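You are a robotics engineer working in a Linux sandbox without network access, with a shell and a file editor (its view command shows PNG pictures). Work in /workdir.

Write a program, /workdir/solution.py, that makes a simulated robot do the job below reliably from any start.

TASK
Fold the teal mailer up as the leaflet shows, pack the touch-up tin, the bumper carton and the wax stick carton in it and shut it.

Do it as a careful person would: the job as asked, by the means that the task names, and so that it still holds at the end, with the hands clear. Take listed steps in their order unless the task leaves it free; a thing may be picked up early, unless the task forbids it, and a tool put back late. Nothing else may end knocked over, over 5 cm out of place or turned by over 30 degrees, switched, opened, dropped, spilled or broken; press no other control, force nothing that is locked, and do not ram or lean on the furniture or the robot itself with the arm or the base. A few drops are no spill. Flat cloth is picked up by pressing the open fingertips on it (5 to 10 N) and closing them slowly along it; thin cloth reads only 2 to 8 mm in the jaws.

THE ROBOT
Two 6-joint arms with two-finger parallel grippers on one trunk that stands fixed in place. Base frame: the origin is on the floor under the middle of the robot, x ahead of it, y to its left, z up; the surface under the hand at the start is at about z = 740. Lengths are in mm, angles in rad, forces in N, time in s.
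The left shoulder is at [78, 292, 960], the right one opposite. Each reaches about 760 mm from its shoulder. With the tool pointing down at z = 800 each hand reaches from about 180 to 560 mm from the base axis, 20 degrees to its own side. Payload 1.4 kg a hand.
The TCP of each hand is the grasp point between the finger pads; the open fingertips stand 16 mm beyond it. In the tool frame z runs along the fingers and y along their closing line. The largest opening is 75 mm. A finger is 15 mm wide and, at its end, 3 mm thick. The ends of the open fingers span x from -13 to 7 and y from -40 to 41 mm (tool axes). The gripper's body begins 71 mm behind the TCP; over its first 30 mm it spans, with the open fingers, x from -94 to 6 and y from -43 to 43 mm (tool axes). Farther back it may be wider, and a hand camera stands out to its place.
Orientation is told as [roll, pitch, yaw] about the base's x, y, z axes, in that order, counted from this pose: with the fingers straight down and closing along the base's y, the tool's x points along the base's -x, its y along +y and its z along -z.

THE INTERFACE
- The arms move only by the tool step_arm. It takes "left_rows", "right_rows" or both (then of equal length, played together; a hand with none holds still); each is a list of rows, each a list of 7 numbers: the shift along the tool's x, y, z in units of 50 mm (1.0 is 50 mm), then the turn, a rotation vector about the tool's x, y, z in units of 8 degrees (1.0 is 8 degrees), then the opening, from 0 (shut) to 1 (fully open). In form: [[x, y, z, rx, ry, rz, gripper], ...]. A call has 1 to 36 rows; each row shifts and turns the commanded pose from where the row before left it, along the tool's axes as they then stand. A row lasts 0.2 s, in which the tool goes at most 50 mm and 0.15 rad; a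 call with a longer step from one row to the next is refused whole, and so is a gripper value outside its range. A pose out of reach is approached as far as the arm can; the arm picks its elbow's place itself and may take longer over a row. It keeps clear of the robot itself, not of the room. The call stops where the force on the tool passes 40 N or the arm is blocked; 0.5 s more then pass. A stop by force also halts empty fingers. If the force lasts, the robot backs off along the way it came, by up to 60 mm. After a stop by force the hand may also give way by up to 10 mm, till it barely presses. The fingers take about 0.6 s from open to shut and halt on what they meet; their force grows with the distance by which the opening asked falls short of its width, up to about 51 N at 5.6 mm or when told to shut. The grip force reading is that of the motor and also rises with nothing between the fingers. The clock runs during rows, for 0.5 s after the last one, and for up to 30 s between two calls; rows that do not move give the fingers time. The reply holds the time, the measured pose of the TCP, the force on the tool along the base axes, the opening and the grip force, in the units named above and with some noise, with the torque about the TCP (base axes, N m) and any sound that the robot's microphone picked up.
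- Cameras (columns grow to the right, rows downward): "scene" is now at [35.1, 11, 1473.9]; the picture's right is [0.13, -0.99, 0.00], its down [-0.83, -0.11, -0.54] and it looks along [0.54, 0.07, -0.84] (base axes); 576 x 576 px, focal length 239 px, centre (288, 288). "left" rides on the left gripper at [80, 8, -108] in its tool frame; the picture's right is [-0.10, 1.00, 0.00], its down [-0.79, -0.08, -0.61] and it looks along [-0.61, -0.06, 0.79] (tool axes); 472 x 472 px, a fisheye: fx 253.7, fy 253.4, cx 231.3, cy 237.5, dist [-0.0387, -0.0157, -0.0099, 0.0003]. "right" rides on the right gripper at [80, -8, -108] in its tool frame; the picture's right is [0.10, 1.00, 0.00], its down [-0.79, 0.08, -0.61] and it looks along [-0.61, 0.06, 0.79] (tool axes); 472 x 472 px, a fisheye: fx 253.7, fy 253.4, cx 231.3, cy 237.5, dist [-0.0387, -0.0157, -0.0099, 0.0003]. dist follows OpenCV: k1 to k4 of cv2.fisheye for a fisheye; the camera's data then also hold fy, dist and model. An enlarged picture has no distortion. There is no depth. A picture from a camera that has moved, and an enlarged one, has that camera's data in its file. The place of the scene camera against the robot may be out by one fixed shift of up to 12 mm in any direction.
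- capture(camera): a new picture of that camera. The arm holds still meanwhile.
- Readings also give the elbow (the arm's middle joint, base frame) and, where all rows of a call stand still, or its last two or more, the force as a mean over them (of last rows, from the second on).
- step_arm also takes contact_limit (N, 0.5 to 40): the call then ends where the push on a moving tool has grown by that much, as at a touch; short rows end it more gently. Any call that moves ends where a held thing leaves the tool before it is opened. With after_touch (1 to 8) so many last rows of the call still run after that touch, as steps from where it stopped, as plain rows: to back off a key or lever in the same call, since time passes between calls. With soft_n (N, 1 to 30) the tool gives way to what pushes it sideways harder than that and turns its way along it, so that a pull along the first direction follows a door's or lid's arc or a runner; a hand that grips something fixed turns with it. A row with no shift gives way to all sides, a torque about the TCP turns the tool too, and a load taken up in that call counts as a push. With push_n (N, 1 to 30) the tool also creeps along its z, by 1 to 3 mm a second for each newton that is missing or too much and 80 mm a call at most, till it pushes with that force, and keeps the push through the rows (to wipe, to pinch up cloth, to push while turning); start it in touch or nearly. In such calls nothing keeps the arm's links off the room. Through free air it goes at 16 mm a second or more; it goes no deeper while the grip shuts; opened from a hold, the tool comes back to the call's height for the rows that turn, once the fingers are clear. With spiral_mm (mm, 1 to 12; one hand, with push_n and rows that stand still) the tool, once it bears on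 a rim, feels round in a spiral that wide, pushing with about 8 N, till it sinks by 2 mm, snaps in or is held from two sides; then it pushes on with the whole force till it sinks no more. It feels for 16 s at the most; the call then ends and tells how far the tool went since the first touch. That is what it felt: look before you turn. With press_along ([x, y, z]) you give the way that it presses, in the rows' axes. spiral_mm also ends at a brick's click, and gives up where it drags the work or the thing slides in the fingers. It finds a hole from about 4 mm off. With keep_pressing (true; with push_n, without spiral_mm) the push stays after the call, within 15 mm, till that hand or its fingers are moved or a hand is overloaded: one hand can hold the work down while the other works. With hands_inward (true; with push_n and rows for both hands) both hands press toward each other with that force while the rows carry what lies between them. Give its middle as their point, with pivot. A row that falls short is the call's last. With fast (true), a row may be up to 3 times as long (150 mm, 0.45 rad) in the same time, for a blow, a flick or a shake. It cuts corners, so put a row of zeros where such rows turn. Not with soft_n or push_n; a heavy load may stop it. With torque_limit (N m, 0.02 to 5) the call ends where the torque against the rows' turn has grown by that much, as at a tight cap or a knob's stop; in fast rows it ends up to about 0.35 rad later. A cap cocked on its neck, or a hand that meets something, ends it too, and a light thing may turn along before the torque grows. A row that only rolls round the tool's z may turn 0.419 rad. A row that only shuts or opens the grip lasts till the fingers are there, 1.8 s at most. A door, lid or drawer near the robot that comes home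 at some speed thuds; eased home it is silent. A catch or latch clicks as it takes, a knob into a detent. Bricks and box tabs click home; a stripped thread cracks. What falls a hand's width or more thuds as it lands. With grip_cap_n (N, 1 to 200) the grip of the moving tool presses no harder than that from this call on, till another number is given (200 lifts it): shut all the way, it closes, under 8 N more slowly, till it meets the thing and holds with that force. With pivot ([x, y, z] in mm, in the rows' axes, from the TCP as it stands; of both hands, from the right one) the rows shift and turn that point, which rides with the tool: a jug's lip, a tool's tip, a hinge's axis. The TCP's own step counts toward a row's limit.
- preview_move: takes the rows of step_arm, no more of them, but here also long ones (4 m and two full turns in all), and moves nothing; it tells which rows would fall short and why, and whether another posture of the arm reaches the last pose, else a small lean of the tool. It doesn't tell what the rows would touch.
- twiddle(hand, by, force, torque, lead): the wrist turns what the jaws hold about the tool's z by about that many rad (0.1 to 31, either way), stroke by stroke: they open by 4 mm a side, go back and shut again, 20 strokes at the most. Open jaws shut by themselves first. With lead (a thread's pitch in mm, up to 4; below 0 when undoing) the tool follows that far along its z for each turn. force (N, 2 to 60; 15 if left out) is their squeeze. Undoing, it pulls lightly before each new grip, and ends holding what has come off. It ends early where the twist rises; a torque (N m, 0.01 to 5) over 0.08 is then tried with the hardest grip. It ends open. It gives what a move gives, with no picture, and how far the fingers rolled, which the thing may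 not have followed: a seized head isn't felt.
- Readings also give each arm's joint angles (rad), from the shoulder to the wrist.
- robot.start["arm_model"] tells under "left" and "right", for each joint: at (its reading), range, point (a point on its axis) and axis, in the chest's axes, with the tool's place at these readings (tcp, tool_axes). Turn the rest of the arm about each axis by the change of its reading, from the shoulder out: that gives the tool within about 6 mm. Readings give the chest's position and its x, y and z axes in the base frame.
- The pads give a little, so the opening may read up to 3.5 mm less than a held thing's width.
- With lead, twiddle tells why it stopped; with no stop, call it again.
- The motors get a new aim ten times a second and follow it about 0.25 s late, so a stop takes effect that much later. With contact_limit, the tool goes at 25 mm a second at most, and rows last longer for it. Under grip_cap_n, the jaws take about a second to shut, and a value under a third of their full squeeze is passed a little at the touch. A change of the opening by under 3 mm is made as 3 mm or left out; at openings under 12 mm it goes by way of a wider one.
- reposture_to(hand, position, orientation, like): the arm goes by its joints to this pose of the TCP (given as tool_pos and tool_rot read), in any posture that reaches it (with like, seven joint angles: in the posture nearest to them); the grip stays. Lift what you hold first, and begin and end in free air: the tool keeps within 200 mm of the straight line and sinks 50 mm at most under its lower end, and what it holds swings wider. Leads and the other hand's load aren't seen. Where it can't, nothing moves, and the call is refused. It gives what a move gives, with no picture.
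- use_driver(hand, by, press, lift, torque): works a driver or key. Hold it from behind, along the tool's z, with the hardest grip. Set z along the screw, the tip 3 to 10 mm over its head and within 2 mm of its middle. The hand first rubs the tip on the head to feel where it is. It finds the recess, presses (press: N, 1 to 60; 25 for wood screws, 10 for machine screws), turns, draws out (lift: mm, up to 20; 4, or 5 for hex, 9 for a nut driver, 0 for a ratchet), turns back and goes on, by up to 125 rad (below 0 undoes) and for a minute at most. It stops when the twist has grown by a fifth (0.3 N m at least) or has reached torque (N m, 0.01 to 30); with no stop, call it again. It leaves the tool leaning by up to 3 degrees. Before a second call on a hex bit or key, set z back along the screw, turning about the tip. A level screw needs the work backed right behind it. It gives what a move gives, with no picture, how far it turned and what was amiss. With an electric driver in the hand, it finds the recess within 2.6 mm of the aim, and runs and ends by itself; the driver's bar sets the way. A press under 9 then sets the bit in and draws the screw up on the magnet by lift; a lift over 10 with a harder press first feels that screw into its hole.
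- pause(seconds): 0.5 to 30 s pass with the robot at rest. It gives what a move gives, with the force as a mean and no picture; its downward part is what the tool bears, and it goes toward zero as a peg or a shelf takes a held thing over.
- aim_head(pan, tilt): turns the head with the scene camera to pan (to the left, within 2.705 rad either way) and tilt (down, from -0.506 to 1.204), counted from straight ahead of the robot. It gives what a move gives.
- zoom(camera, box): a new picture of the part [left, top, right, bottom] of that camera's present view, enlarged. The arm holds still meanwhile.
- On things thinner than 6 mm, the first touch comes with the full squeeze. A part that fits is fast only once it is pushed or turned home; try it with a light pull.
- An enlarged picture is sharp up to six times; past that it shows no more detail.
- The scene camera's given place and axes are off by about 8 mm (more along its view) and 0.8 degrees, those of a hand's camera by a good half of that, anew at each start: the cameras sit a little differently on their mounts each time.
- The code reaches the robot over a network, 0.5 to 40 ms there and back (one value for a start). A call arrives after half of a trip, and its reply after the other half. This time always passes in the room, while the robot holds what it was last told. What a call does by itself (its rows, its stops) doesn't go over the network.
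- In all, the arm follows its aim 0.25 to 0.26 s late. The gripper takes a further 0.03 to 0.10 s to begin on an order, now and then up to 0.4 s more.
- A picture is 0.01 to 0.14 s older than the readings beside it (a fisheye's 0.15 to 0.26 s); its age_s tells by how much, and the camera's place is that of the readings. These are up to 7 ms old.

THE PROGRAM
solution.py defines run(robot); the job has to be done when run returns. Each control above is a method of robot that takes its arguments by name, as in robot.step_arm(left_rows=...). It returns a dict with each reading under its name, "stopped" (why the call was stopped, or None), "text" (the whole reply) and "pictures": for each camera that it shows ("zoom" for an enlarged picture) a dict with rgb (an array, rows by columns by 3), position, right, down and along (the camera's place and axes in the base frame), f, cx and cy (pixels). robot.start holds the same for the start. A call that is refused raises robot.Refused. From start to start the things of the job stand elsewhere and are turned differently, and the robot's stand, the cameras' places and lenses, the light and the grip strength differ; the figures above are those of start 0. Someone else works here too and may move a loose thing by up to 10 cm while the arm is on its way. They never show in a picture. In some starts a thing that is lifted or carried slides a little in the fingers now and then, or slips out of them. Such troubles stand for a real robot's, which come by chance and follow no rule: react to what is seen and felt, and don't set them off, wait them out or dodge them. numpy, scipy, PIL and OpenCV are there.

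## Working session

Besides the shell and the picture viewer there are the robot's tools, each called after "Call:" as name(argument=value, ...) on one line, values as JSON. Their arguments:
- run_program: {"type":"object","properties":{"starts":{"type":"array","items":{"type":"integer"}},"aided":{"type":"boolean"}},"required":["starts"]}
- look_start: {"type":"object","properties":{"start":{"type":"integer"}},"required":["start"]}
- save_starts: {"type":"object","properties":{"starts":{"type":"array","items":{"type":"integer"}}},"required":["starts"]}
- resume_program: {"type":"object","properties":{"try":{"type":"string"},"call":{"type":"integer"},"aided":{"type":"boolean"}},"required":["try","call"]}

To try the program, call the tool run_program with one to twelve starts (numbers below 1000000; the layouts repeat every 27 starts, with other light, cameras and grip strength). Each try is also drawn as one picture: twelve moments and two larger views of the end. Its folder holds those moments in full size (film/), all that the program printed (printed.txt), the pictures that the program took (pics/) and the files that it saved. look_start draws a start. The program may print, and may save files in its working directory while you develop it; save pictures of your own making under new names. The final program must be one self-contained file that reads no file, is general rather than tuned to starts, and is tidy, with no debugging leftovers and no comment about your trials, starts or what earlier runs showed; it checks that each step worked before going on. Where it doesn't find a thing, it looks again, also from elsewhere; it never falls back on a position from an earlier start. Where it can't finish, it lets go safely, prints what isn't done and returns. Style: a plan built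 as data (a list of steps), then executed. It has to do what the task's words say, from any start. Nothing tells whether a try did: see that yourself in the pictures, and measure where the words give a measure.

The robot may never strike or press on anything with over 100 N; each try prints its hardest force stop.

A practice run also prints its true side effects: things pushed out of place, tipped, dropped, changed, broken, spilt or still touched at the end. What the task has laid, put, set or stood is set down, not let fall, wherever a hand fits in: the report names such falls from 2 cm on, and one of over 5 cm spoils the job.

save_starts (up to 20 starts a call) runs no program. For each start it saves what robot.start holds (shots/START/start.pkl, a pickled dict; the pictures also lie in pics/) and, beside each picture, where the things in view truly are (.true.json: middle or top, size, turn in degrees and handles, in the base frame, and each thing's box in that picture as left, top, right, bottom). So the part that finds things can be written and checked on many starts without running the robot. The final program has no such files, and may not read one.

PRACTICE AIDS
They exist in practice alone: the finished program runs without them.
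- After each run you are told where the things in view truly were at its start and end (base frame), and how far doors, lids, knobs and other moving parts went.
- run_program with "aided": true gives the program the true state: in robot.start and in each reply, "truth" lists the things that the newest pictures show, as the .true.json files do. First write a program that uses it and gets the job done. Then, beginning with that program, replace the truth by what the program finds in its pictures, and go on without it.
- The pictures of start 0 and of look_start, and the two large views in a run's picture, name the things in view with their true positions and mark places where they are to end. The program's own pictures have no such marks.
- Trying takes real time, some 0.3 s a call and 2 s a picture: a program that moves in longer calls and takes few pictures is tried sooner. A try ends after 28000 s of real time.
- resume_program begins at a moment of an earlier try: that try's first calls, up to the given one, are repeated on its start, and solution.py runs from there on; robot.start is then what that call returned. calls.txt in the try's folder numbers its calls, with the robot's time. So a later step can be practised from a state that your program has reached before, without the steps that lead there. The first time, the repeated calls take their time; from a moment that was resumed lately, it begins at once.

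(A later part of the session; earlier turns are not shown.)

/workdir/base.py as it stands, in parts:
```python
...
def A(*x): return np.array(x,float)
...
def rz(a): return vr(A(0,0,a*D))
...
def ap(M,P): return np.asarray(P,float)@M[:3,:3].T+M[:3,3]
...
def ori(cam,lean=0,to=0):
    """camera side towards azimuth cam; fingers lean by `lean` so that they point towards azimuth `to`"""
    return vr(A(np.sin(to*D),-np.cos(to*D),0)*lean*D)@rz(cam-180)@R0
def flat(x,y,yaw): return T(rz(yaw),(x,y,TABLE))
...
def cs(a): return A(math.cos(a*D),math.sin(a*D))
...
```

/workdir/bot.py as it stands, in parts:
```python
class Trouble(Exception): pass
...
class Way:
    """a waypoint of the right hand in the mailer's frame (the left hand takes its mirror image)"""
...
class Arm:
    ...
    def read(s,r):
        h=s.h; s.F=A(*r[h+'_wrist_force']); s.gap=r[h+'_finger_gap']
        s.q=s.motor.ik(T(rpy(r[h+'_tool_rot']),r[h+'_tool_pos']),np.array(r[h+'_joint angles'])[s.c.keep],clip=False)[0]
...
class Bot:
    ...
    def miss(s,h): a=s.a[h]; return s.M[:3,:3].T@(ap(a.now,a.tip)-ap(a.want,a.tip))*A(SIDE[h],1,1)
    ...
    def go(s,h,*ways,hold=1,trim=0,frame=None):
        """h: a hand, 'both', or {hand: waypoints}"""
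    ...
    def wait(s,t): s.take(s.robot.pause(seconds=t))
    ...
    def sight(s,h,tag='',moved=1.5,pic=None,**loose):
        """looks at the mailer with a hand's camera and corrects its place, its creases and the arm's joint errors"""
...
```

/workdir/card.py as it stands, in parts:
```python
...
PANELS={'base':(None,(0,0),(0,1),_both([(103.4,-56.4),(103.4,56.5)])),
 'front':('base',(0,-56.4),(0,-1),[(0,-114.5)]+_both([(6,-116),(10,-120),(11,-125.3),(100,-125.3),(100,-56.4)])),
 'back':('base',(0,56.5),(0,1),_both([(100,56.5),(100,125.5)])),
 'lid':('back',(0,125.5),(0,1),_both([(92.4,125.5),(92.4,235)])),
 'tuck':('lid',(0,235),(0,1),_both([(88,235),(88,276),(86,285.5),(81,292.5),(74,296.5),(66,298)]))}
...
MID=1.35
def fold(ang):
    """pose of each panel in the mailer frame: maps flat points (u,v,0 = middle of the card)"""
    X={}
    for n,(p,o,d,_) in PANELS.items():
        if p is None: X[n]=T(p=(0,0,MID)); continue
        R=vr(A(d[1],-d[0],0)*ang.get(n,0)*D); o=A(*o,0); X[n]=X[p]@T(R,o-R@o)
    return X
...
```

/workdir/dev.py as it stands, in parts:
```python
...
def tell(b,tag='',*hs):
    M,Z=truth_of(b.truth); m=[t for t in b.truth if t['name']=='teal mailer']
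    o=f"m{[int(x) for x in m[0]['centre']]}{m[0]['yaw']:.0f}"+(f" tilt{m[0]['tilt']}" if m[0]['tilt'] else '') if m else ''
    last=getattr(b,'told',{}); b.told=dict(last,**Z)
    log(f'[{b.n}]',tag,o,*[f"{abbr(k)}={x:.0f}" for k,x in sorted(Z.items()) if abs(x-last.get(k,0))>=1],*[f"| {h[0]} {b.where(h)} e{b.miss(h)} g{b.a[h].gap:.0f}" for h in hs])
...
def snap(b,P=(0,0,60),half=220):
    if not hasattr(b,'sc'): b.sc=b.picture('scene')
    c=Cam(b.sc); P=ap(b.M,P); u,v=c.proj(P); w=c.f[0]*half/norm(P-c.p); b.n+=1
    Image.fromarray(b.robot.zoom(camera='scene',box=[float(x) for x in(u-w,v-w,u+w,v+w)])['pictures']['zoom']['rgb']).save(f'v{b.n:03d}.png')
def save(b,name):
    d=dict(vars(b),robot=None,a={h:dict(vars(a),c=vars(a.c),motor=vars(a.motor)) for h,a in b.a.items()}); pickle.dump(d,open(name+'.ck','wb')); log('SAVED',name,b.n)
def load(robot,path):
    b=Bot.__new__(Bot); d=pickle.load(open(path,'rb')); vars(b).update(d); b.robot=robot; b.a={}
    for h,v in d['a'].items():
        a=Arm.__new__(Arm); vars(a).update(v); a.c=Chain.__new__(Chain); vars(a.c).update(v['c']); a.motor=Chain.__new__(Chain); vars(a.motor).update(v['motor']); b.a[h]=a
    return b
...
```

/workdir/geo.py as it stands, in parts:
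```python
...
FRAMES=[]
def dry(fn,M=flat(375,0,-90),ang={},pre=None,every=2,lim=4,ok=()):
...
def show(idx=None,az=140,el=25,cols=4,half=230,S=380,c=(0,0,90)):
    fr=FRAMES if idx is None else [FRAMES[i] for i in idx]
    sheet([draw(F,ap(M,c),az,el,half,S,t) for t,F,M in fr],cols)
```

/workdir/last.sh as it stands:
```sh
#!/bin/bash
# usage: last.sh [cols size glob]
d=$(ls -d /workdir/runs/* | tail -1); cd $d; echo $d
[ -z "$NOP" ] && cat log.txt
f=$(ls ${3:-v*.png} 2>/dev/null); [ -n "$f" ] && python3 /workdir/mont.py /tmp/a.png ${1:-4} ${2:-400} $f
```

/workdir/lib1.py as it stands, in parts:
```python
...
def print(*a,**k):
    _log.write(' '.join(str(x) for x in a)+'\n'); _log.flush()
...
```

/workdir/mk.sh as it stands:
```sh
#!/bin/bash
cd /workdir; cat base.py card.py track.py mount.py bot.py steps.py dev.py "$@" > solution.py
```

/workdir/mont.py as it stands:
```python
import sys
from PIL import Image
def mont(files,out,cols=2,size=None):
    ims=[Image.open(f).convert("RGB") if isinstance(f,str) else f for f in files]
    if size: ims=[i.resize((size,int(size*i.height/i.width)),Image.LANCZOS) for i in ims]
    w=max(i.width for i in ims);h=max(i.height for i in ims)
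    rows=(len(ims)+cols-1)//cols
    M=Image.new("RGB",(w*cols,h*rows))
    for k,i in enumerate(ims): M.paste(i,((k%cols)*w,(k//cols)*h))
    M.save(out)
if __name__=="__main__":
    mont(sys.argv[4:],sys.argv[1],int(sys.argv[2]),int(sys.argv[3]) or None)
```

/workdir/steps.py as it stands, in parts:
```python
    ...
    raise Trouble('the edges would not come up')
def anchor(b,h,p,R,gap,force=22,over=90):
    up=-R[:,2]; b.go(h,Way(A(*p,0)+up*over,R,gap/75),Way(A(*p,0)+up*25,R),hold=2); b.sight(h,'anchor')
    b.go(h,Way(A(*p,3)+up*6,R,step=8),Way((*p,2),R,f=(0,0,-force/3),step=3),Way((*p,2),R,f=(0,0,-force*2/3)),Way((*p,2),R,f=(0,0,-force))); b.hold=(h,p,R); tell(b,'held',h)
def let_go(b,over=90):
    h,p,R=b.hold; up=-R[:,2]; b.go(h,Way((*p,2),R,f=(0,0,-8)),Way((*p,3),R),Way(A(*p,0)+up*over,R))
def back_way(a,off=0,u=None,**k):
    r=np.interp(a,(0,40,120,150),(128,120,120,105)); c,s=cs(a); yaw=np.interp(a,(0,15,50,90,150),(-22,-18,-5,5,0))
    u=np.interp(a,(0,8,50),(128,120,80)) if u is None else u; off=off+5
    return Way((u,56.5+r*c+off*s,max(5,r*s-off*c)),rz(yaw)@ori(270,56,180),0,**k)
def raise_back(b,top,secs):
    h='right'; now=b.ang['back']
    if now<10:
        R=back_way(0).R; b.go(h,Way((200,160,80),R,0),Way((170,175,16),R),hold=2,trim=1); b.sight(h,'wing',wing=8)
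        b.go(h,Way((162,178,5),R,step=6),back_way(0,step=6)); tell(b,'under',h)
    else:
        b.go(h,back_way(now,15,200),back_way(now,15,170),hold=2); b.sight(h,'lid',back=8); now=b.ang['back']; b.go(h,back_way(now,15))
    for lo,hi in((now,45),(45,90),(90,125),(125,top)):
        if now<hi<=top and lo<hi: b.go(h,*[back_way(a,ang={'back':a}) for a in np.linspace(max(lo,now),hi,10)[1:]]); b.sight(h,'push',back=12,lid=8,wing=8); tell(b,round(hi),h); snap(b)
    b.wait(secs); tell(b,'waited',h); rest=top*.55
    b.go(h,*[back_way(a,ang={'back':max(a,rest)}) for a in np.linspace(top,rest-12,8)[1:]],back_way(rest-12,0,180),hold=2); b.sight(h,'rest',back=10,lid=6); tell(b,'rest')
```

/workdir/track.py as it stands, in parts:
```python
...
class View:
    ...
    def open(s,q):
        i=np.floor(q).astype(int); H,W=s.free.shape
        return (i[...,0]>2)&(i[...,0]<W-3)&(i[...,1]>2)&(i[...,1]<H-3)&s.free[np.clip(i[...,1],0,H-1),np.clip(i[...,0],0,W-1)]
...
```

```bash
cd /workdir && ./last.sh 5 320
```

```text
/workdir/runs/037_start0
UNREACH right 2 [15.7 67.5 29.  78.3 76.7 17.5]
[28] see l pry 127 1.0 [-0.6 -1.4  0.7]
[29] see r pry 154 1.0 [-5.1  0.2  2. ]
[29] bend [0.1 0. ] m[333, 3, 742]-89
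[31] in m[332, 0, 742]-90 | l [143.7 185.    1. ] e[-8.8 -1.   2. ] g75 | r [148.7 180.7   0.8] e[-3.8 -5.3  1.8] g75
[33] 4 m[332, 0, 742]-90 rw=3 | l [145.1 186.    3.3] e[-7.3 -0.   0.3] g75 | r [149.4 182.3   5.6] e[-2.9 -3.7  2.4] g75
[34] 8 m[334, 1, 742]-90 lw=10 rw=6 | l [144.8 188.4  14.6] e[-7.1  2.4  7.4] g75 | r [148.8 184.    9.9] e[-3.1 -2.   2.6] g75
[35] 12 m[334, 1, 742]-90 rw=7 | l [145.  188.2  15.1] e[-6.2  2.2  3.7] g75 | r [148.7 184.4  11.1] e[-2.5 -1.6 -0.4] g75
[36] 16 m[336, 5, 741]-90 lw=24 rw=10 | l [142.4 191.1  27.9] e[-7.7  5.1 12.5] g75 | r [147.1 184.   14.3] e[-3.1 -2.  -1.2] g75
[37] 20 m[336, 5, 742]-90 lw=28 rw=13 | l [141.5 191.9  31.6] e[-7.4  5.9 12.2] g75 | r [146.3 184.3  16.2] e[-2.5 -1.7 -3.3] g75
[38] 24 m[337, 5, 742]-90 lw=32 rw=21 | l [140.  191.7  35.2] e[-7.3  5.7 11.9] g75 | r [143.7 185.4  23.6] e[-3.6 -0.6  0.2] g75
[42] see l pry 149 0.97 [ 0.6 -3.   1. ]
[43] see r pry 143 0.97 [ 1.8 -1.5  0.1]
[43] bend [13.  6.] m[336, 5, 742]-90 lw=13 rw=6
[45] in m[335, 1, 742]-91 lw=16 | l [136.7 184.7   9.1] e[-12.4  -1.3   5.5] g75 | r [154.  182.1   0.9] e[ 3.2 -3.9  1.9] g75
[47] 14 m[335, 1, 742]-91 rw=9 | l [136.2 185.    9.9] e[-12.6  -1.    5.6] g75 | r [153.5 183.    5.8] e[ 4.  -3.  -1.2] g75
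[48] 22 m[335, 3, 742]-91 lw=24 rw=14 | l [136.4 184.7  17.6] e[-10.   -1.3   5.5] g75 | r [150.4 183.6  10.4] e[ 3.5 -2.4 -4.4] g75
[49] 29 m[335, 4, 742]-91 lw=28 rw=19 | l [136.1 184.4  21.3] e[-6.7 -1.6  1.9] g75 | r [147.9 183.7  15.4] e[ 4.5 -2.3 -6.8] g75
[50] 37 m[336, 16, 742]-90 lw=64 rw=34 | l [121.8 184.5  30.8] e[-16.6  -1.5   4.6] g75 | r [127.8 188.1  31.4] e[-11.2   2.2   2.5] g75
[51] 45 m[337, 21, 746]-90 tilt2 lo=2 lw=74 | l [117.8 186.8  35.6] e[-15.2   0.8   3.2] g75 | r [123.2 188.   42.8] e[-10.5   2.1   7.7] g75
[52] 53 m[337, 21, 747]-90 tilt3 lw=77 | l [117.9 186.4  40.2] e[-9.   0.5  2.4] g75 | r [121.  188.9  46.2] e[-6.6  3.   5.7] g75
[56] see l pry 164 0.96 [-10.6  -1.1  -0.4]
[57] see r pry 176 0.95 [3.2 1.  0.2]
[57] bend [40.3 15.9] m[336, 17, 742]-90 lo=0 lw=41 rw=16
[59] in m[333, 30, 742]-89 lw=85 rw=14 | l [111.8 184.   34.6] e[-24.5  -2.    5.7] g75 | r [127.6 189.4   7. ] e[-20.7   3.4   0.5] g75
[61] 22 m[331, 41, 742]-89 lw=114 rw=24 | l [104.6 183.9  35.4] e[-31.7  -2.1   6.5] g75 | r [115.3 187.2  18.1] e[-31.    1.3   5.6] g75
[64] see l pry 184 0.96 [-24.8   9.7  -1.5]
[65] see r pry 165 0.97 [ 1.6 -0.1 -0.5]
[65] bend [58.3 16.2] m[329, 40, 742]-89 lw=60 rw=16
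[67] in m[323, 60, 742]-88 lw=117 rw=15 | l [ 94.1 180.8  45.7] e[-27.9  -5.2   4.6] g75 | r [119.8 187.7   4.3] e[-28.4   1.8  -2.5] g75
[69] 22 m[324, 66, 745]-88 tilt2 lo=2 lw=131 rw=25 | l [ 86.4 183.6  47.3] e[-35.7  -2.4   6.1] g75 | r [109.2 189.3  22.3] e[-36.9   3.4   9.6] g75
UNREACH right 3 [19.2 70.1 29.  74.5 77.1 21.3]
[72] see l pry 187 0.96 [-30.2   9.4  -0.4]
[73] see r pry 196 0.96 [ 2.  -0.9 -0.5]
[73] bend [68.8 15.7] m[323, 66, 742]-88 lo=0 lw=70 rw=16
UNREACH right 3 [23.  77.2 29.  66.7 77.3 23.9]
UNREACH right 3 [23.7 77.2 29.  66.  77.4 24.8]
[75] in m[319, 86, 742]-84 lw=100 rw=19 | l [ 80.9 182.8  50.5] e[-31.3  -3.2   4.5] g75 | r [109.8 195.8  14.3] e[-38.6  10.1   8.1] g75
UNREACH right 3 [23.7 77.2 29.  66.  77.4 24.8]
UNREACH right 4 [23.9 76.5 29.  66.3 77.4 25. ]
[77] 22 m[319, 91, 742]-81 lw=70 rw=16 | l [ 71.  182.1  51.7] e[-41.2  -3.9   5.6] g75 | r [ 99.6 192.1  29.5] e[-46.8   6.4  17.2] g75
UNREACH right 3 [22.1 74.5 29.  69.6 77.2 23.1]
TROUBLE the edges would not come up
```

View /tmp/a.png

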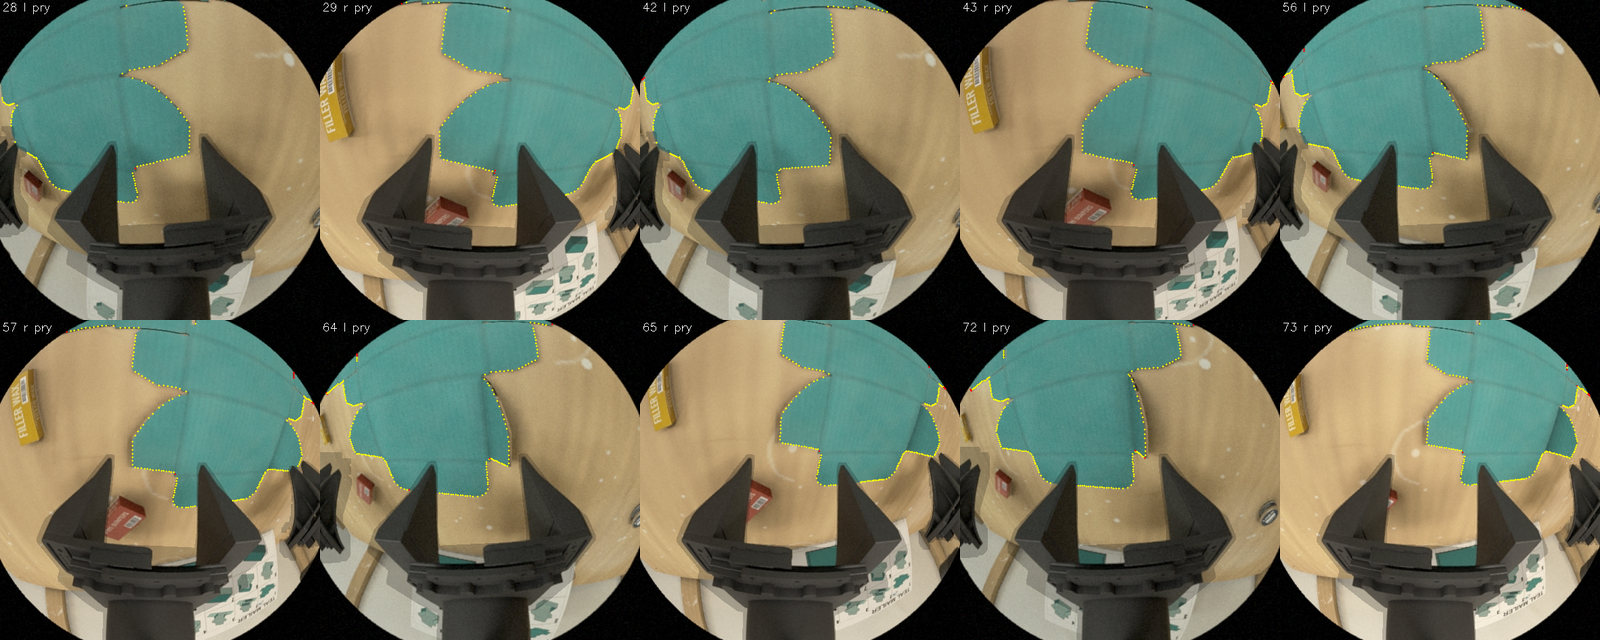

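```bash
cd /workdir
python3 - <<'E'
s=open('steps.py').read()
i=s.index('EDGE='); j=s.index('def back_way')
s=s[:i]+'''def anchor(b,h,p,R,gap,force=22,over=90):
    up=-R[:,2]; b.go(h,Way(A(*p,0)+up*over,R,gap/75),Way(A(*p,0)+up*25,R),hold=2); b.sight(h,'anchor')
    b.go(h,Way(A(*p,3)+up*6,R,step=8),Way((*p,2),R,f=(0,0,-force/3),step=3),Way((*p,2),R,f=(0,0,-force*2/3)),Way((*p,2),R,f=(0,0,-force))); b.hold=(h,p,R,force); tell(b,'held',h)
def let_go(b,over=90):
    h,p,R,force=b.hold; up=-R[:,2]; b.go(h,Way((*p,2),R,f=(0,0,-8)),Way((*p,3),R),Way(A(*p,0)+up*over,R))
def braced(b,h,*ways,**k):
    """moves a hand while the one that holds the mailer down pushes back against it"""
    o,p,R,force=b.hold
    return b.go({h:ways,o:[Way((*p,2),R,f=(.6*w.f[0],-.6*w.f[1],-force) if w.f is not None else (0,0,-force)) for w in ways]},**k)
def named(h,n): return n if n in PANELS else h+' '+n
def spot(b,h,panel,p,**ang):
    """where a point of the flat blank is, in the right hand's terms"""
    m=A(SIDE[h],1,1); return ap(fold(dict(b.ang,**{named(h,k):x for k,x in ang.items()}))[named(h,panel)],A(*p,0)[:3]*m)*m
def lift(b,h,panel,edge,goal,finger=-1,lean=12):
    """takes the edge of a flat panel on the inner face of an open finger and bends it up"""
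    _,o,d,_=PANELS[named('right',panel)]; d=A(*d,0); r=(A(*edge)-o)@d[:2]; hinge=A(*edge,0)-r*d; out=math.atan2(d[1],d[0])/D
    R=ori(out+90*finger,lean,out+180); up=A(0,0,1); moved=2
    def W(x,z,f=(0,0),**k): return Way(hinge+x*d+z*up,R,1,-f[0]*d-f[1]*up,(3,37.5*finger,16),**k)
    b.go(h,W(r+9,90))
    for attempt in range(6):
        b.go(h,W(r+9,18+spot(b,h,panel,edge)[2]),hold=2); b.sight(h,'lift',moved=moved,**{panel:8}); now=max(b.ang[named(h,panel)],0); tell(b,f'bend {now:.0f}')
        if now>goal*.8: return b.go(h,W(r+20,100))
        under=min(r*math.sin(now*D),9); fresh=under<4; top=9+17/r/D if fresh else goal/.55+9; push=11 if fresh else 6; down=4*(under<9)
        def at(a,out,f=(0,0),**k): c,s=cs(a); return W(r*c+out-(out<1)*under*math.tan(lean*D),r*s-under-1,f,**k)
        def on(a): return at(a,0,(min(push,8)*math.cos(a*D)**2 if fresh else np.interp(a,(15,35),(5,1.5)),0),step=3,ang={panel:a})
        b.go(h,W(r+6,at(now,0).p[2]+7,step=7),at(now,6,(0,down/2),step=3),at(now,6,(0,down)))
        braced(b,h,*[at(now,6-6*t,(push*t,down)) for t in np.linspace(0,1,9)[1:]]); tell(b,'in',h)
        braced(b,h,at(now,0,(push-1,down/2)),at(now,0,(min(push,8),down/4)),hold=0)
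        for a in np.linspace(now,top,6)[1:]:
            braced(b,h,on(a),hold=0); tell(b,round(a),h)
            if b.miss(h)@d<-20: moved=5; break
        else: braced(b,h,on(top),hold=6); moved=2
        braced(b,h,at(a,6,step=8),W(r+12,r*math.sin(a*D)+8,ang={panel:max(now,(a-9)*.5)}))
    raise Trouble('the edge would not come up')
'''+s[j:]
open('steps.py','w').write(s)
E
cat > e16.py <<'E'
def main(robot):
    b=load(robot,'/workdir/runs/034_start0/c1.ck')
    anchor(b,'left',(105,186),ori(270,15,90),50); lift(b,'right','wing',(152.5,186),26); let_go(b); snap(b); save(b,'c2')
    anchor(b,'left',(216,0),ori(270),62); save(b,'c3'); raise_back(b,125,1); let_go(b); save(b,'c4')
E
./mk.sh e16.py
```

```text
(no output)
```

Call:
resume_program(try="034_start0", call=25, aided=true)

```text
start 0: the program ran to its end; ended at 88 s after 43 calls; force stops 0; side effects: kit box right dust is still touched; kit box left inner is still touched; picture: runs/038_start0/film.png
truly, at the start (base frame, mm): teal mailer middle [440.0, 57.0, 741.0], turned -71.0 degrees; touch-up tin middle [645.0, 437.0, 751.0], turned 155.0 degrees; teal mailer inside top [444.0, 58.0, 743.0], turned -71.0 degrees; bumper carton middle [640.0, -152.0, 750.0], turned 142.0 degrees; wax stick carton middle [466.0, -243.0, 749.0], turned 179.0 degrees; teal mailer right front ear middle [397.0, -91.0, 741.0], turned to -0.0 degrees (shut 90.0, open 0.0); teal mailer front wall middle [355.0, 26.0, 741.0], turned to 0.0 degrees (shut 90.0, open 0.0); teal mailer left front ear middle [314.0, 145.0, 741.0], turned to -0.0 degrees (shut 90.0, open 0.0); teal mailer right outer wall middle [486.0, -74.0, 741.0], turned to -0.0 degrees (shut 90.0, open 0.0); teal mailer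 right wall top middle [498.0, -109.0, 741.0], turned to 0.0 degrees (shut 90.0, open 0.0); teal mailer left wall top middle [382.0, 222.0, 741.0], turned to 0.0 degrees (shut 90.0, open 0.0); teal mailer left outer wall middle [394.0, 187.0, 741.0], turned to -0.0 degrees (shut 90.0, open 0.0); teal mailer left inner wall middle [369.0, 258.0, 741.0], turned to 0.0 degrees (shut 90.0, open 0.0); teal mailer right inner wall middle [511.0, -144.0, 741.0], turned to 0.0 degrees (shut 90.0, open 0.0); teal mailer left back ear middle [483.0, 204.0, 741.0], turned to 0.0 degrees (shut 90.0, open 0.0); teal mailer right back ear middle [566.0, -32.0, 741.0], turned to 0.0 degrees (shut 90.0, open 0.0)
truly, at the end (base frame, mm): teal mailer middle [333.0, 9.0, 785.0], turned -89.0 degrees; touch-up tin middle [645.0, 437.0, 751.0], turned 155.0 degrees; teal mailer inside top [337.0, 9.0, 787.0], turned -89.0 degrees; bumper carton middle [640.0, -152.0, 750.0], turned 142.0 degrees; wax stick carton middle [471.0, -232.0, 749.0], turned -167.0 degrees; teal mailer left inner wall middle [330.0, 216.0, 741.0], turned to 5.0 degrees (shut 90.0, open 0.0); teal mailer right lid wing middle [514.0, -93.0, 835.0], turned to 29.0 degrees (shut 90.0, open 0.0); teal mailer left wall top middle [330.0, 179.0, 742.0], turned to 5.5 degrees (shut 90.0, open 0.0); teal mailer right back ear middle [424.0, -109.0, 823.0], turned to 0.1 degrees (shut 90.0, open 0.0); teal mailer left outer wall middle [331.0, 141.0, 748.0], turned to 7.0 degrees (shut 90.0, open 0.0); teal mailer lid middle [513.0, 12.0, 789.0], turned to 0.2 degrees (shut 90.0, open 0.0); teal mailer left back ear middle [421.0, 130.0, 749.0], turned to 1.6 degrees (shut 90.0, open 0.0); teal mailer left front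 ear middle [242.0, 127.0, 748.0], turned to 0.0 degrees (shut 90.0, open 0.0); teal mailer back wall middle [424.0, 10.0, 786.0], turned to 1.5 degrees (shut 90.0, open 0.0); teal mailer right outer wall middle [335.0, -123.0, 826.0], turned to -0.7 degrees (shut 90.0, open 0.0); teal mailer tuck flap middle [599.0, 14.0, 791.0], turned to 0.1 degrees (shut 90.0, open 0.0)
truly, parts that move: teal mailer right front ear turns from 90 (shut) to 0 (open) degrees: -0 at the start, -0 to 0.1 on the way, 0.1 at the end; teal mailer front wall turns from 90 (shut) to 0 (open) degrees: 0 at the start, 0 to 0.1 on the way, 0.1 at the end; teal mailer left front ear turns from 90 (shut) to 0 (open) degrees: -0 at the start, -0 to -0 on the way, 0 at the end; teal mailer right outer wall turns from 90 (shut) to 0 (open) degrees: -0 at the start, -0.7 to 0.7 on the way, -0.7 at the end; teal mailer right wall top turns from 90 (shut) to 0 (open) degrees: 0 at the start, 0 to 0.3 on the way, 0.1 at the end; teal mailer left wall top turns from 90 (shut) to 0 (open) degrees: 0 at the start, -0.6 to 5.5 on the way, 5.5 at the end; teal mailer left outer wall turns from 90 (shut) to 0 (open) degrees: -0 at the start, -0.1 to 7 on the way, 7 at the end; teal mailer left inner wall turns from 90 (shut) to 0 (open) degrees: 0 at the start, 0 to 5 on the way, 5 at the end
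```

```bash
cd /workdir && ./last.sh 5 320
```

```text
/workdir/runs/038_start0
[27] see l anchor 115 0.99 [-1.6 -2.4 -0.3]
[28] held m[333, 3, 742]-89 | l [105.8 180.   -1.4] e[ 0.8 -6.  -3.4] g50
UNREACH right 3 [15.7 67.5 29.  77.9 76.7 17.6]
[31] see r lift 134 0.99 [-5.9 -1.1  1.4]
[31] bend 0 m[333, 3, 742]-89
[33] in m[333, 3, 742]-89 | r [144.6 175.5   0.4] e[ -7.9 -10.5   1.4] g75
[35] 5 m[333, 3, 742]-89 rw=1 | r [146.  176.4   3.4] e[-6.2 -9.6 -0.9] g75
[36] 10 m[333, 3, 742]-89 rw=10 | r [145.1 177.   13.3] e[-6.5 -9.   3.8] g75
[37] 15 m[333, 3, 742]-89 rw=12 | r [144.9 176.8  14.6] e[-5.5 -9.2 -0.1] g75
[38] 20 m[333, 3, 742]-89 rw=17 | r [143.8 176.9  20.5] e[-5.  -9.   0.8] g75
[39] 25 m[333, 3, 742]-89 rw=22 | r [142.6 176.8  24.9] e[-4.2 -9.1  0.3] g75
[43] see r lift 139 0.97 [2.1 2.  1.3]
[43] bend 7 m[333, 3, 742]-89 rw=7
[45] in m[333, 3, 742]-89 | r [147.3 182.9   1.1] e[-3.2 -3.1  2.1] g75
[47] 17 m[333, 3, 742]-89 | r [147.4 183.6   3.2] e[-0.9 -2.4 -5.8] g75
[48] 27 m[333, 3, 742]-89 rw=24 | r [144.  183.1  19.4] e[-0.5 -2.9  0.8] g75
[49] 37 m[333, 3, 744]-89 tilt1 lbe=1 lo=1 lw=1 rw=30 | r [141.6 184.4  30.6] e[ 2.5 -1.5  3.2] g75
[50] 46 m[333, 3, 743]-89 tilt1 rw=41 | r [135.  184.5  39.2] e[ 2.8 -1.4  4.1] g75
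[51] 56 m[333, 3, 742]-89 rw=52 | r [127.6 185.8  45.7] e[ 3.3 -0.   4.2] g75
[55] see r lift 154 0.95 [ 1.4 -3.6  0.6]
[55] bend 25 m[333, 3, 742]-89 rw=25
UNREACH right 3 [14.3 66.7 29.  78.6 76.8 16.2]
SAVED c2 59
[61] see l anchor 156 0.97 [-1.8  2.7  0.6]
[62] held m[333, 3, 742]-89 | l [217.2  -2.9  -0.2] e[ 1.2 -2.9 -2.2] g62
SAVED c3 62
[65] see r wing 160 0.84 [-4.2 -0.7  0.1]
[66] under m[333, 3, 742]-89 rw=27 | r [129.1 185.8   6.6] e[1.1 1.3 1.6] g0
[68] see r push 29 0.15 [0. 0. 0.] li:0/5 rw:25/29 lt:0/6 lo:0/7 back:45/2
TROUBLE lost sight of the mailer
```

View /tmp/a.png

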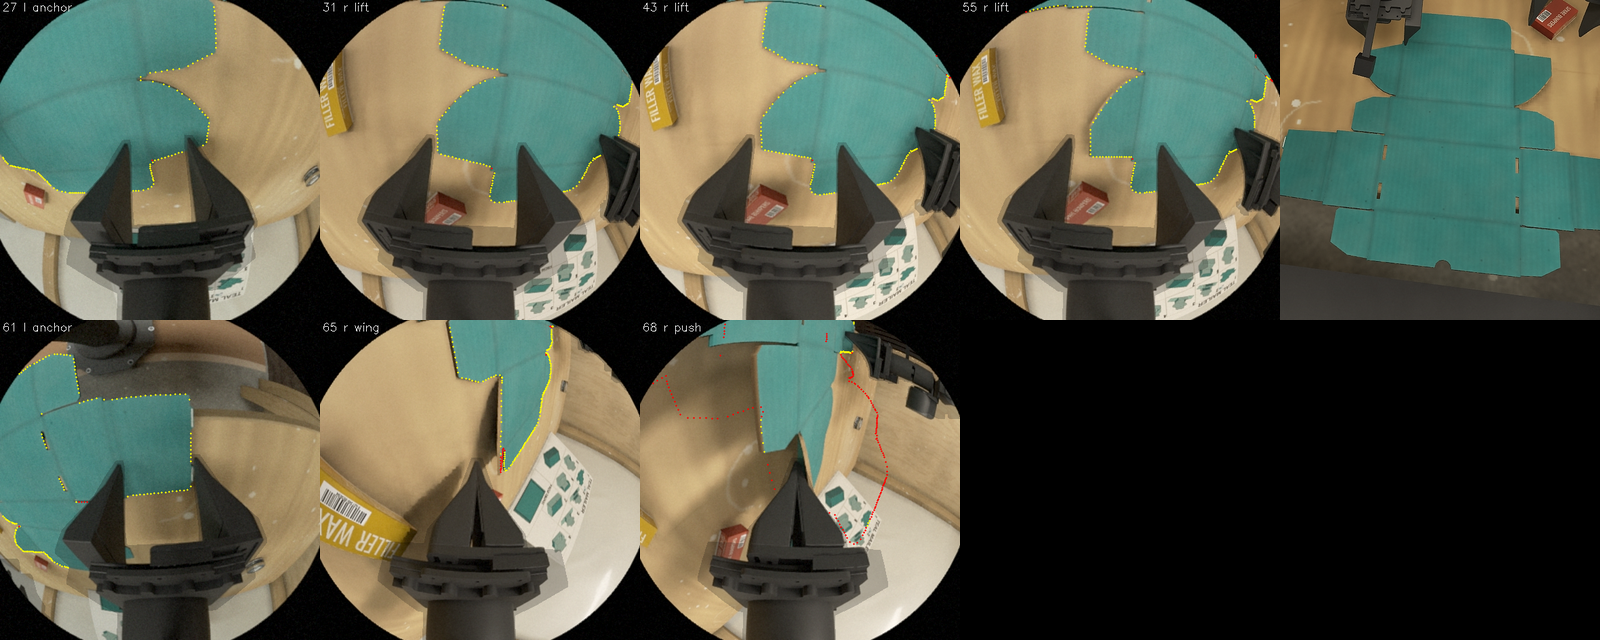

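```bash
cd /workdir
cat > d1.py <<'E'
import geo; from geo import *
def f(b):
    anchor(b,'left',(55,0),ori(350,22,90),0); raise_back(b,105,3); let_go(b); b.M=flat(380,0,-90); anchor(b,'left',(216,0),ori(270),62); raise_back(b,158,8)
dry(f,M=flat(330,0,-90),ang={'right wing':25},pre=park,ok=('wing','inner','top','lid','base')); print([(i,f[0]) for i,f in enumerate(FRAMES)]); show([3,5,7,9,12,15,17,19],az=200,el=25)
E
sed -i 's/for lo,hi in((now,45),(45,90),(90,125),(125,top)):/for lo,hi in((now,45),(45,90),(90,min(top,125)),(125,top)):/' steps.py; python3 d1.py
```

```text
see push r:f+1/rw=-10 r:f-1/rw=-5 r:f+2/rw=0 r:f-2/rw=2
see push r:f+1/rw=-10 r:f+2/rw=-4 r:f-1/rw=-4 r:f-2/rw=-5 r:rail/rw=2
see rest r:f+1/rw=-7 r:f+2/rw=-0 r:f-1/rw=0 r:f-2/rw=1
see lid r:far=609
see push r:far=609 r:f+1/rw=-5 r:f+2/rw=1 r:f-1/rw=1 r:f-2/rw=3
[(0, 'see anchor'), (1, 'held'), (2, 'see wing'), (3, 'under'), (4, 'see push'), (5, '45'), (6, 'see push'), (7, '90'), (8, 'see push'), (9, '105'), (10, 'waited'), (11, 'see rest'), (12, 'rest'), (13, 'see anchor'), (14, 'held'), (15, 'see lid'), (16, 'see push'), (17, '90'), (18, 'see push'), (19, '125'), (20, 'see push'), (21, '158'), (22, 'waited'), (23, 'see rest'), (24, 'rest'), (25, 'end')]
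```

View /tmp/a.png

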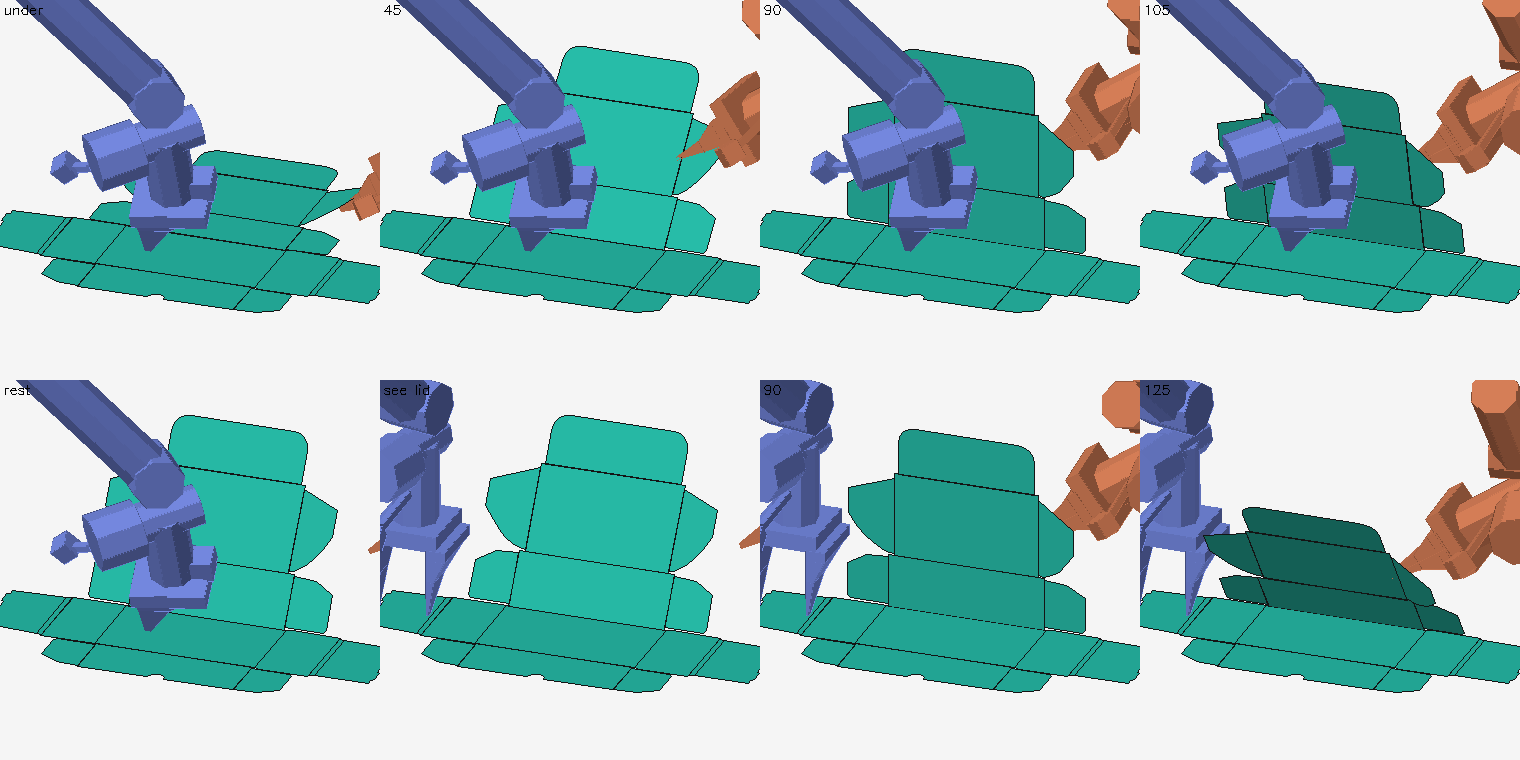

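```bash
cd /workdir && cat > e16.py <<'E'
def main(robot):
    b=load(robot,'/workdir/runs/038_start0/c2.ck')
    anchor(b,'left',(55,0),ori(350,22,90),0); save(b,'c3'); raise_back(b,105,3); let_go(b); save(b,'c4')
E
./mk.sh e16.py
```

```text
(no output)
```

Call:
resume_program(try="038_start0", call=59, aided=true)

```text
start 0: the program ran to its end; ended at 89 s after 9 calls; force stops 0; side effects: kit box is still touched; picture: runs/039_start0/film.png
truly, at the start (base frame, mm): teal mailer middle [440.0, 57.0, 741.0], turned -71.0 degrees; touch-up tin middle [645.0, 437.0, 751.0], turned 155.0 degrees; teal mailer inside top [444.0, 58.0, 743.0], turned -71.0 degrees; bumper carton middle [640.0, -152.0, 750.0], turned 142.0 degrees; wax stick carton middle [466.0, -243.0, 749.0], turned 179.0 degrees; teal mailer right front ear middle [397.0, -91.0, 741.0], turned to -0.0 degrees (shut 90.0, open 0.0); teal mailer front wall middle [355.0, 26.0, 741.0], turned to 0.0 degrees (shut 90.0, open 0.0); teal mailer left front ear middle [314.0, 145.0, 741.0], turned to -0.0 degrees (shut 90.0, open 0.0); teal mailer right outer wall middle [486.0, -74.0, 741.0], turned to -0.0 degrees (shut 90.0, open 0.0); teal mailer right wall top middle [498.0, -109.0, 741.0], turned to 0.0 degrees (shut 90.0, open 0.0); teal mailer left wall top middle [382.0, 222.0, 741.0], turned to 0.0 degrees (shut 90.0, open 0.0); teal mailer left outer wall middle [394.0, 187.0, 741.0], turned to -0.0 degrees (shut 90.0, open 0.0); teal mailer left inner wall middle [369.0, 258.0, 741.0], turned to 0.0 degrees (shut 90.0, open 0.0); teal mailer right inner wall middle [511.0, -144.0, 741.0], turned to 0.0 degrees (shut 90.0, open 0.0); teal mailer left back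 ear middle [483.0, 204.0, 741.0], turned to 0.0 degrees (shut 90.0, open 0.0); teal mailer right back ear middle [566.0, -32.0, 741.0], turned to 0.0 degrees (shut 90.0, open 0.0)
truly, at the end (base frame, mm): teal mailer middle [333.0, 3.0, 741.0], turned -89.0 degrees; touch-up tin middle [645.0, 437.0, 751.0], turned 155.0 degrees; teal mailer inside top [337.0, 3.0, 743.0], turned -89.0 degrees; bumper carton middle [640.0, -152.0, 750.0], turned 142.0 degrees; wax stick carton middle [469.0, -235.0, 749.0], turned -171.0 degrees; teal mailer right lid wing middle [515.0, -106.0, 758.0], turned to 39.7 degrees (shut 90.0, open 0.0); teal mailer left outer wall middle [331.0, 141.0, 742.0], turned to 0.5 degrees (shut 90.0, open 0.0); teal mailer front wall middle [243.0, 1.0, 741.0], turned to 0.1 degrees (shut 90.0, open 0.0); teal mailer left front ear middle [242.0, 126.0, 741.0], turned to 0.0 degrees (shut 90.0, open 0.0); teal mailer right back ear middle [425.0, -121.0, 742.0], turned to 0.1 degrees (shut 90.0, open 0.0); teal mailer back wall middle [424.0, 4.0, 742.0], turned to 0.1 degrees (shut 90.0, open 0.0); teal mailer left wall top middle [330.0, 179.0, 742.0], turned to 0.1 degrees (shut 90.0, open 0.0); teal mailer left back ear middle [421.0, 129.0, 742.0], turned to 1.3 degrees (shut 90.0, open 0.0); teal mailer lid middle [514.0, 6.0, 742.0], turned to -0.2 degrees (shut 90.0, open 0.0); teal mailer left inner wall middle [330.0, 216.0, 742.0], turned to -0.0 degrees (shut 90.0, open 0.0); teal mailer right outer wall middle [336.0, -135.0, 742.0], turned to 0.6 degrees (shut 90.0, open 0.0)
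truly, parts that move: teal mailer right front ear turns from 90 (shut) to 0 (open) degrees: -0 at the start, -0 to 0.1 on the way, 0.1 at the end; teal mailer front wall turns from 90 (shut) to 0 (open) degrees: 0 at the start, 0 to 0.1 on the way, 0.1 at the end; teal mailer left front ear turns from 90 (shut) to 0 (open) degrees: -0 at the start, -0 to -0 on the way, 0 at the end; teal mailer right outer wall turns from 90 (shut) to 0 (open) degrees: -0 at the start, -0 to 0.7 on the way, 0.6 at the end; teal mailer right wall top turns from 90 (shut) to 0 (open) degrees: 0 at the start, 0 to 0.3 on the way, 0.1 at the end; teal mailer left wall top turns from 90 (shut) to 0 (open) degrees: 0 at the start, 0 to 0.1 on the way, 0.1 at the end; teal mailer left outer wall turns from 90 (shut) to 0 (open) degrees: -0 at the start, -0 to 1.2 on the way, 0.5 at the end; teal mailer left inner wall turns from 90 (shut) to 0 (open) degrees: 0 at the start, 0 to 0 on the way, -0 at the end
```

```bash
cd /workdir && ./last.sh 5 320
```

```text
/workdir/runs/039_start0
[61] see l anchor 263 0.99 [ 1.8  3.9 -2.4]
[62] held m[333, 3, 741]-89 | l [58.  -8.7 -0.9] e[ 3.  -8.7 -2.9] g0
SAVED c3 62
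[65] see r wing 177 0.83 [-0.3 -0.4 -0.3]
[66] under m[333, 3, 741]-89 rw=28 | r [128.9 183.    5.5] e[ 0.9 -1.5  0.5] g0
[68] see r push 43 0.24 [0. 0. 0.] rw:25/40 back:45/0
TROUBLE lost sight of the mailer
```

View /tmp/a.png

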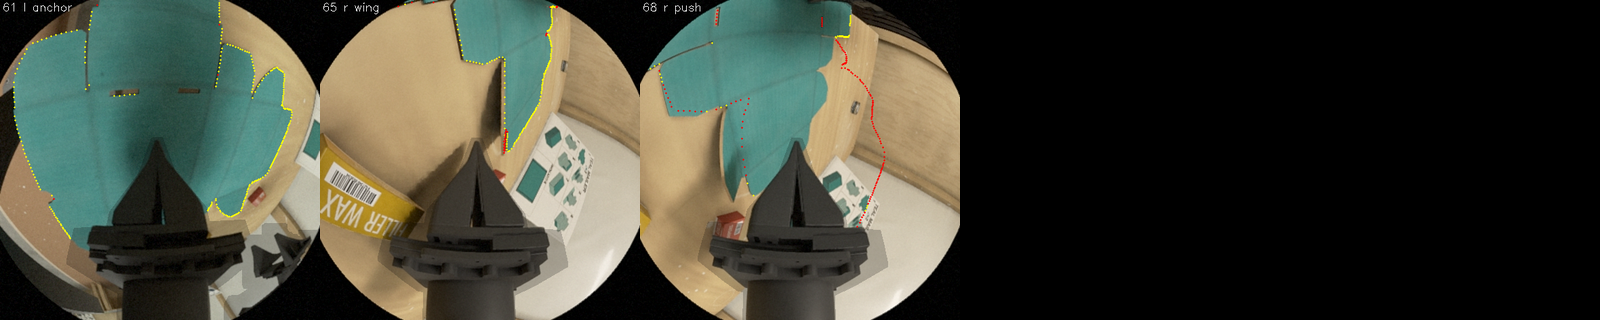

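```bash
cd /workdir && python3 - <<'E'
s=open('steps.py').read()
i=s.index('def back_way')
s=s[:i]+'''def raise_back(b,h,top):
    """one open finger goes under the root of the lifted wing and swings the lid and the back wall up"""
    def W(a,r=20,below=0,f=0,w=33,**k):
        X=fold({'back':a,'right wing':w})['right wing']; c,s=cs(np.interp(a,(0,30,100),(-15,5,45)))
        y=X[:3,2]; z=X[:3,:3]@A(-c,-s,0)
        return Way(ap(X,(92.4+r,186,-MID-below)),np.c_[np.cross(y,z),y,z],40/75,y*f,(3,-20,16),**k)
    b.go(h,W(0,110,0,w=45),W(0,85,14),hold=2); b.sight(h,'wing',wing=8); wing=b.ang[h+' wing']
    b.go(h,W(0,66,7+60*math.sin(max(33-wing,0)*D),step=8),W(0,40,6,step=6),W(0,22,3,step=4)); tell(b,'under',h)
    for lo,hi in((0,30),(30,top)):
        b.go(h,*[W(a,f=2,step=10,ang={'back':a,'wing':36}) for a in np.linspace(lo,hi,8)[1:]]); b.sight(h,'push',back=12,lid=8,wing=8); tell(b,hi,h); snap(b)
    b.wait(3); rest=top*.55
    b.go(h,*[W(a,ang={'back':max(a,rest)}) for a in np.linspace(top,rest,6)[1:]],W(rest,30,6),W(rest,100,10),hold=2); b.sight(h,'rest',back=10,lid=6,wing=8); tell(b,'rest')
def back_way(a,off=0,u=78,**k):
    r=np.interp(a,(0,40,120,150),(128,120,120,105)); c,s=cs(a); yaw=np.interp(a,(0,15,50,90,150),(-22,-18,-5,5,0)); off=off+5
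    return Way((u,56.5+r*c+off*s,max(5,r*s-off*c)),rz(yaw)@ori(270,56,180),0,**k)
def crease_back(b,h,top,secs):
    now=b.ang['back']
    b.go(h,back_way(now,15,200),back_way(now,15,170),hold=2); b.sight(h,'lid',back=8); now=b.ang['back']; b.go(h,back_way(now,15))
    for lo,hi in((now,100),(100,135),(135,top)):
        if now<hi<=top and lo<hi: b.go(h,*[back_way(a,ang={'back':a}) for a in np.linspace(max(lo,now),hi,8)[1:]]); b.sight(h,'push',back=12,lid=8,wing=8); tell(b,round(hi),h); snap(b)
    b.wait(secs); tell(b,'waited',h); rest=top*.55
    b.go(h,*[back_way(a,ang={'back':max(a,rest)}) for a in np.linspace(top,rest-12,8)[1:]],back_way(rest-12,0,180),hold=2); b.sight(h,'rest',back=10,lid=6); tell(b,'rest')
'''
open('steps.py','w').write(s)
E
cat > d1.py <<'E'
import geo; from geo import *
def f(b):
    anchor(b,'left',(55,0),ori(350,22,90),0); raise_back(b,'right',105); let_go(b); b.M=flat(380,0,-90); anchor(b,'left',(216,0),ori(270),62); crease_back(b,'right',158,8)
dry(f,M=flat(330,0,-90),ang={'right wing':25},pre=park,ok=('wing','inner','top','lid','base')); print([(i,f[0]) for i,f in enumerate(FRAMES)]); show([2,3,5,7,9,12,14,18],az=230,el=25)
E
python3 d1.py
```

```text
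see push r:f-1/rw=2
see push r:f-1/rw=3 arms=8
see rest r:f-1/rw=3
see lid r:far=609
see push r:far=609 r:f+1/rw=0
[(0, 'see anchor'), (1, 'held'), (2, 'see wing'), (3, 'under'), (4, 'see push'), (5, '30'), (6, 'see push'), (7, '105'), (8, 'see rest'), (9, 'rest'), (10, 'see anchor'), (11, 'held'), (12, 'see lid'), (13, 'see push'), (14, '100'), (15, 'see push'), (16, '135'), (17, 'see push'), (18, '158'), (19, 'waited'), (20, 'see rest'), (21, 'rest'), (22, 'end')]
```

View /tmp/a.png

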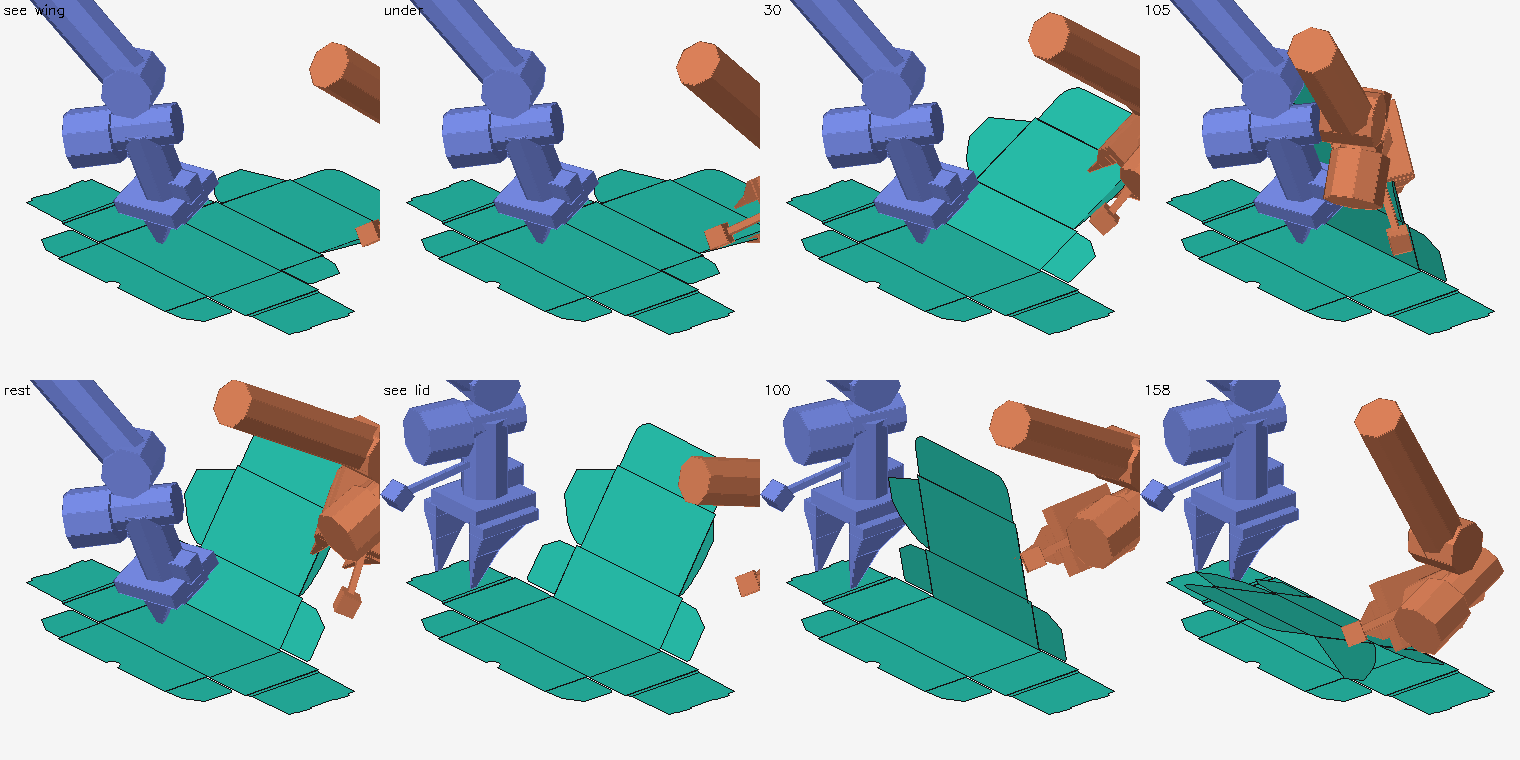

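```bash
cd /workdir && cat > e16.py <<'E'
def main(robot):
    b=load(robot,'/workdir/runs/038_start0/c2.ck')
    anchor(b,'left',(55,5),ori(340,25,125),0); save(b,'c3'); raise_back(b,'right',100); let_go(b); save(b,'c4')
E
./mk.sh e16.py
```

```text
(no output)
```

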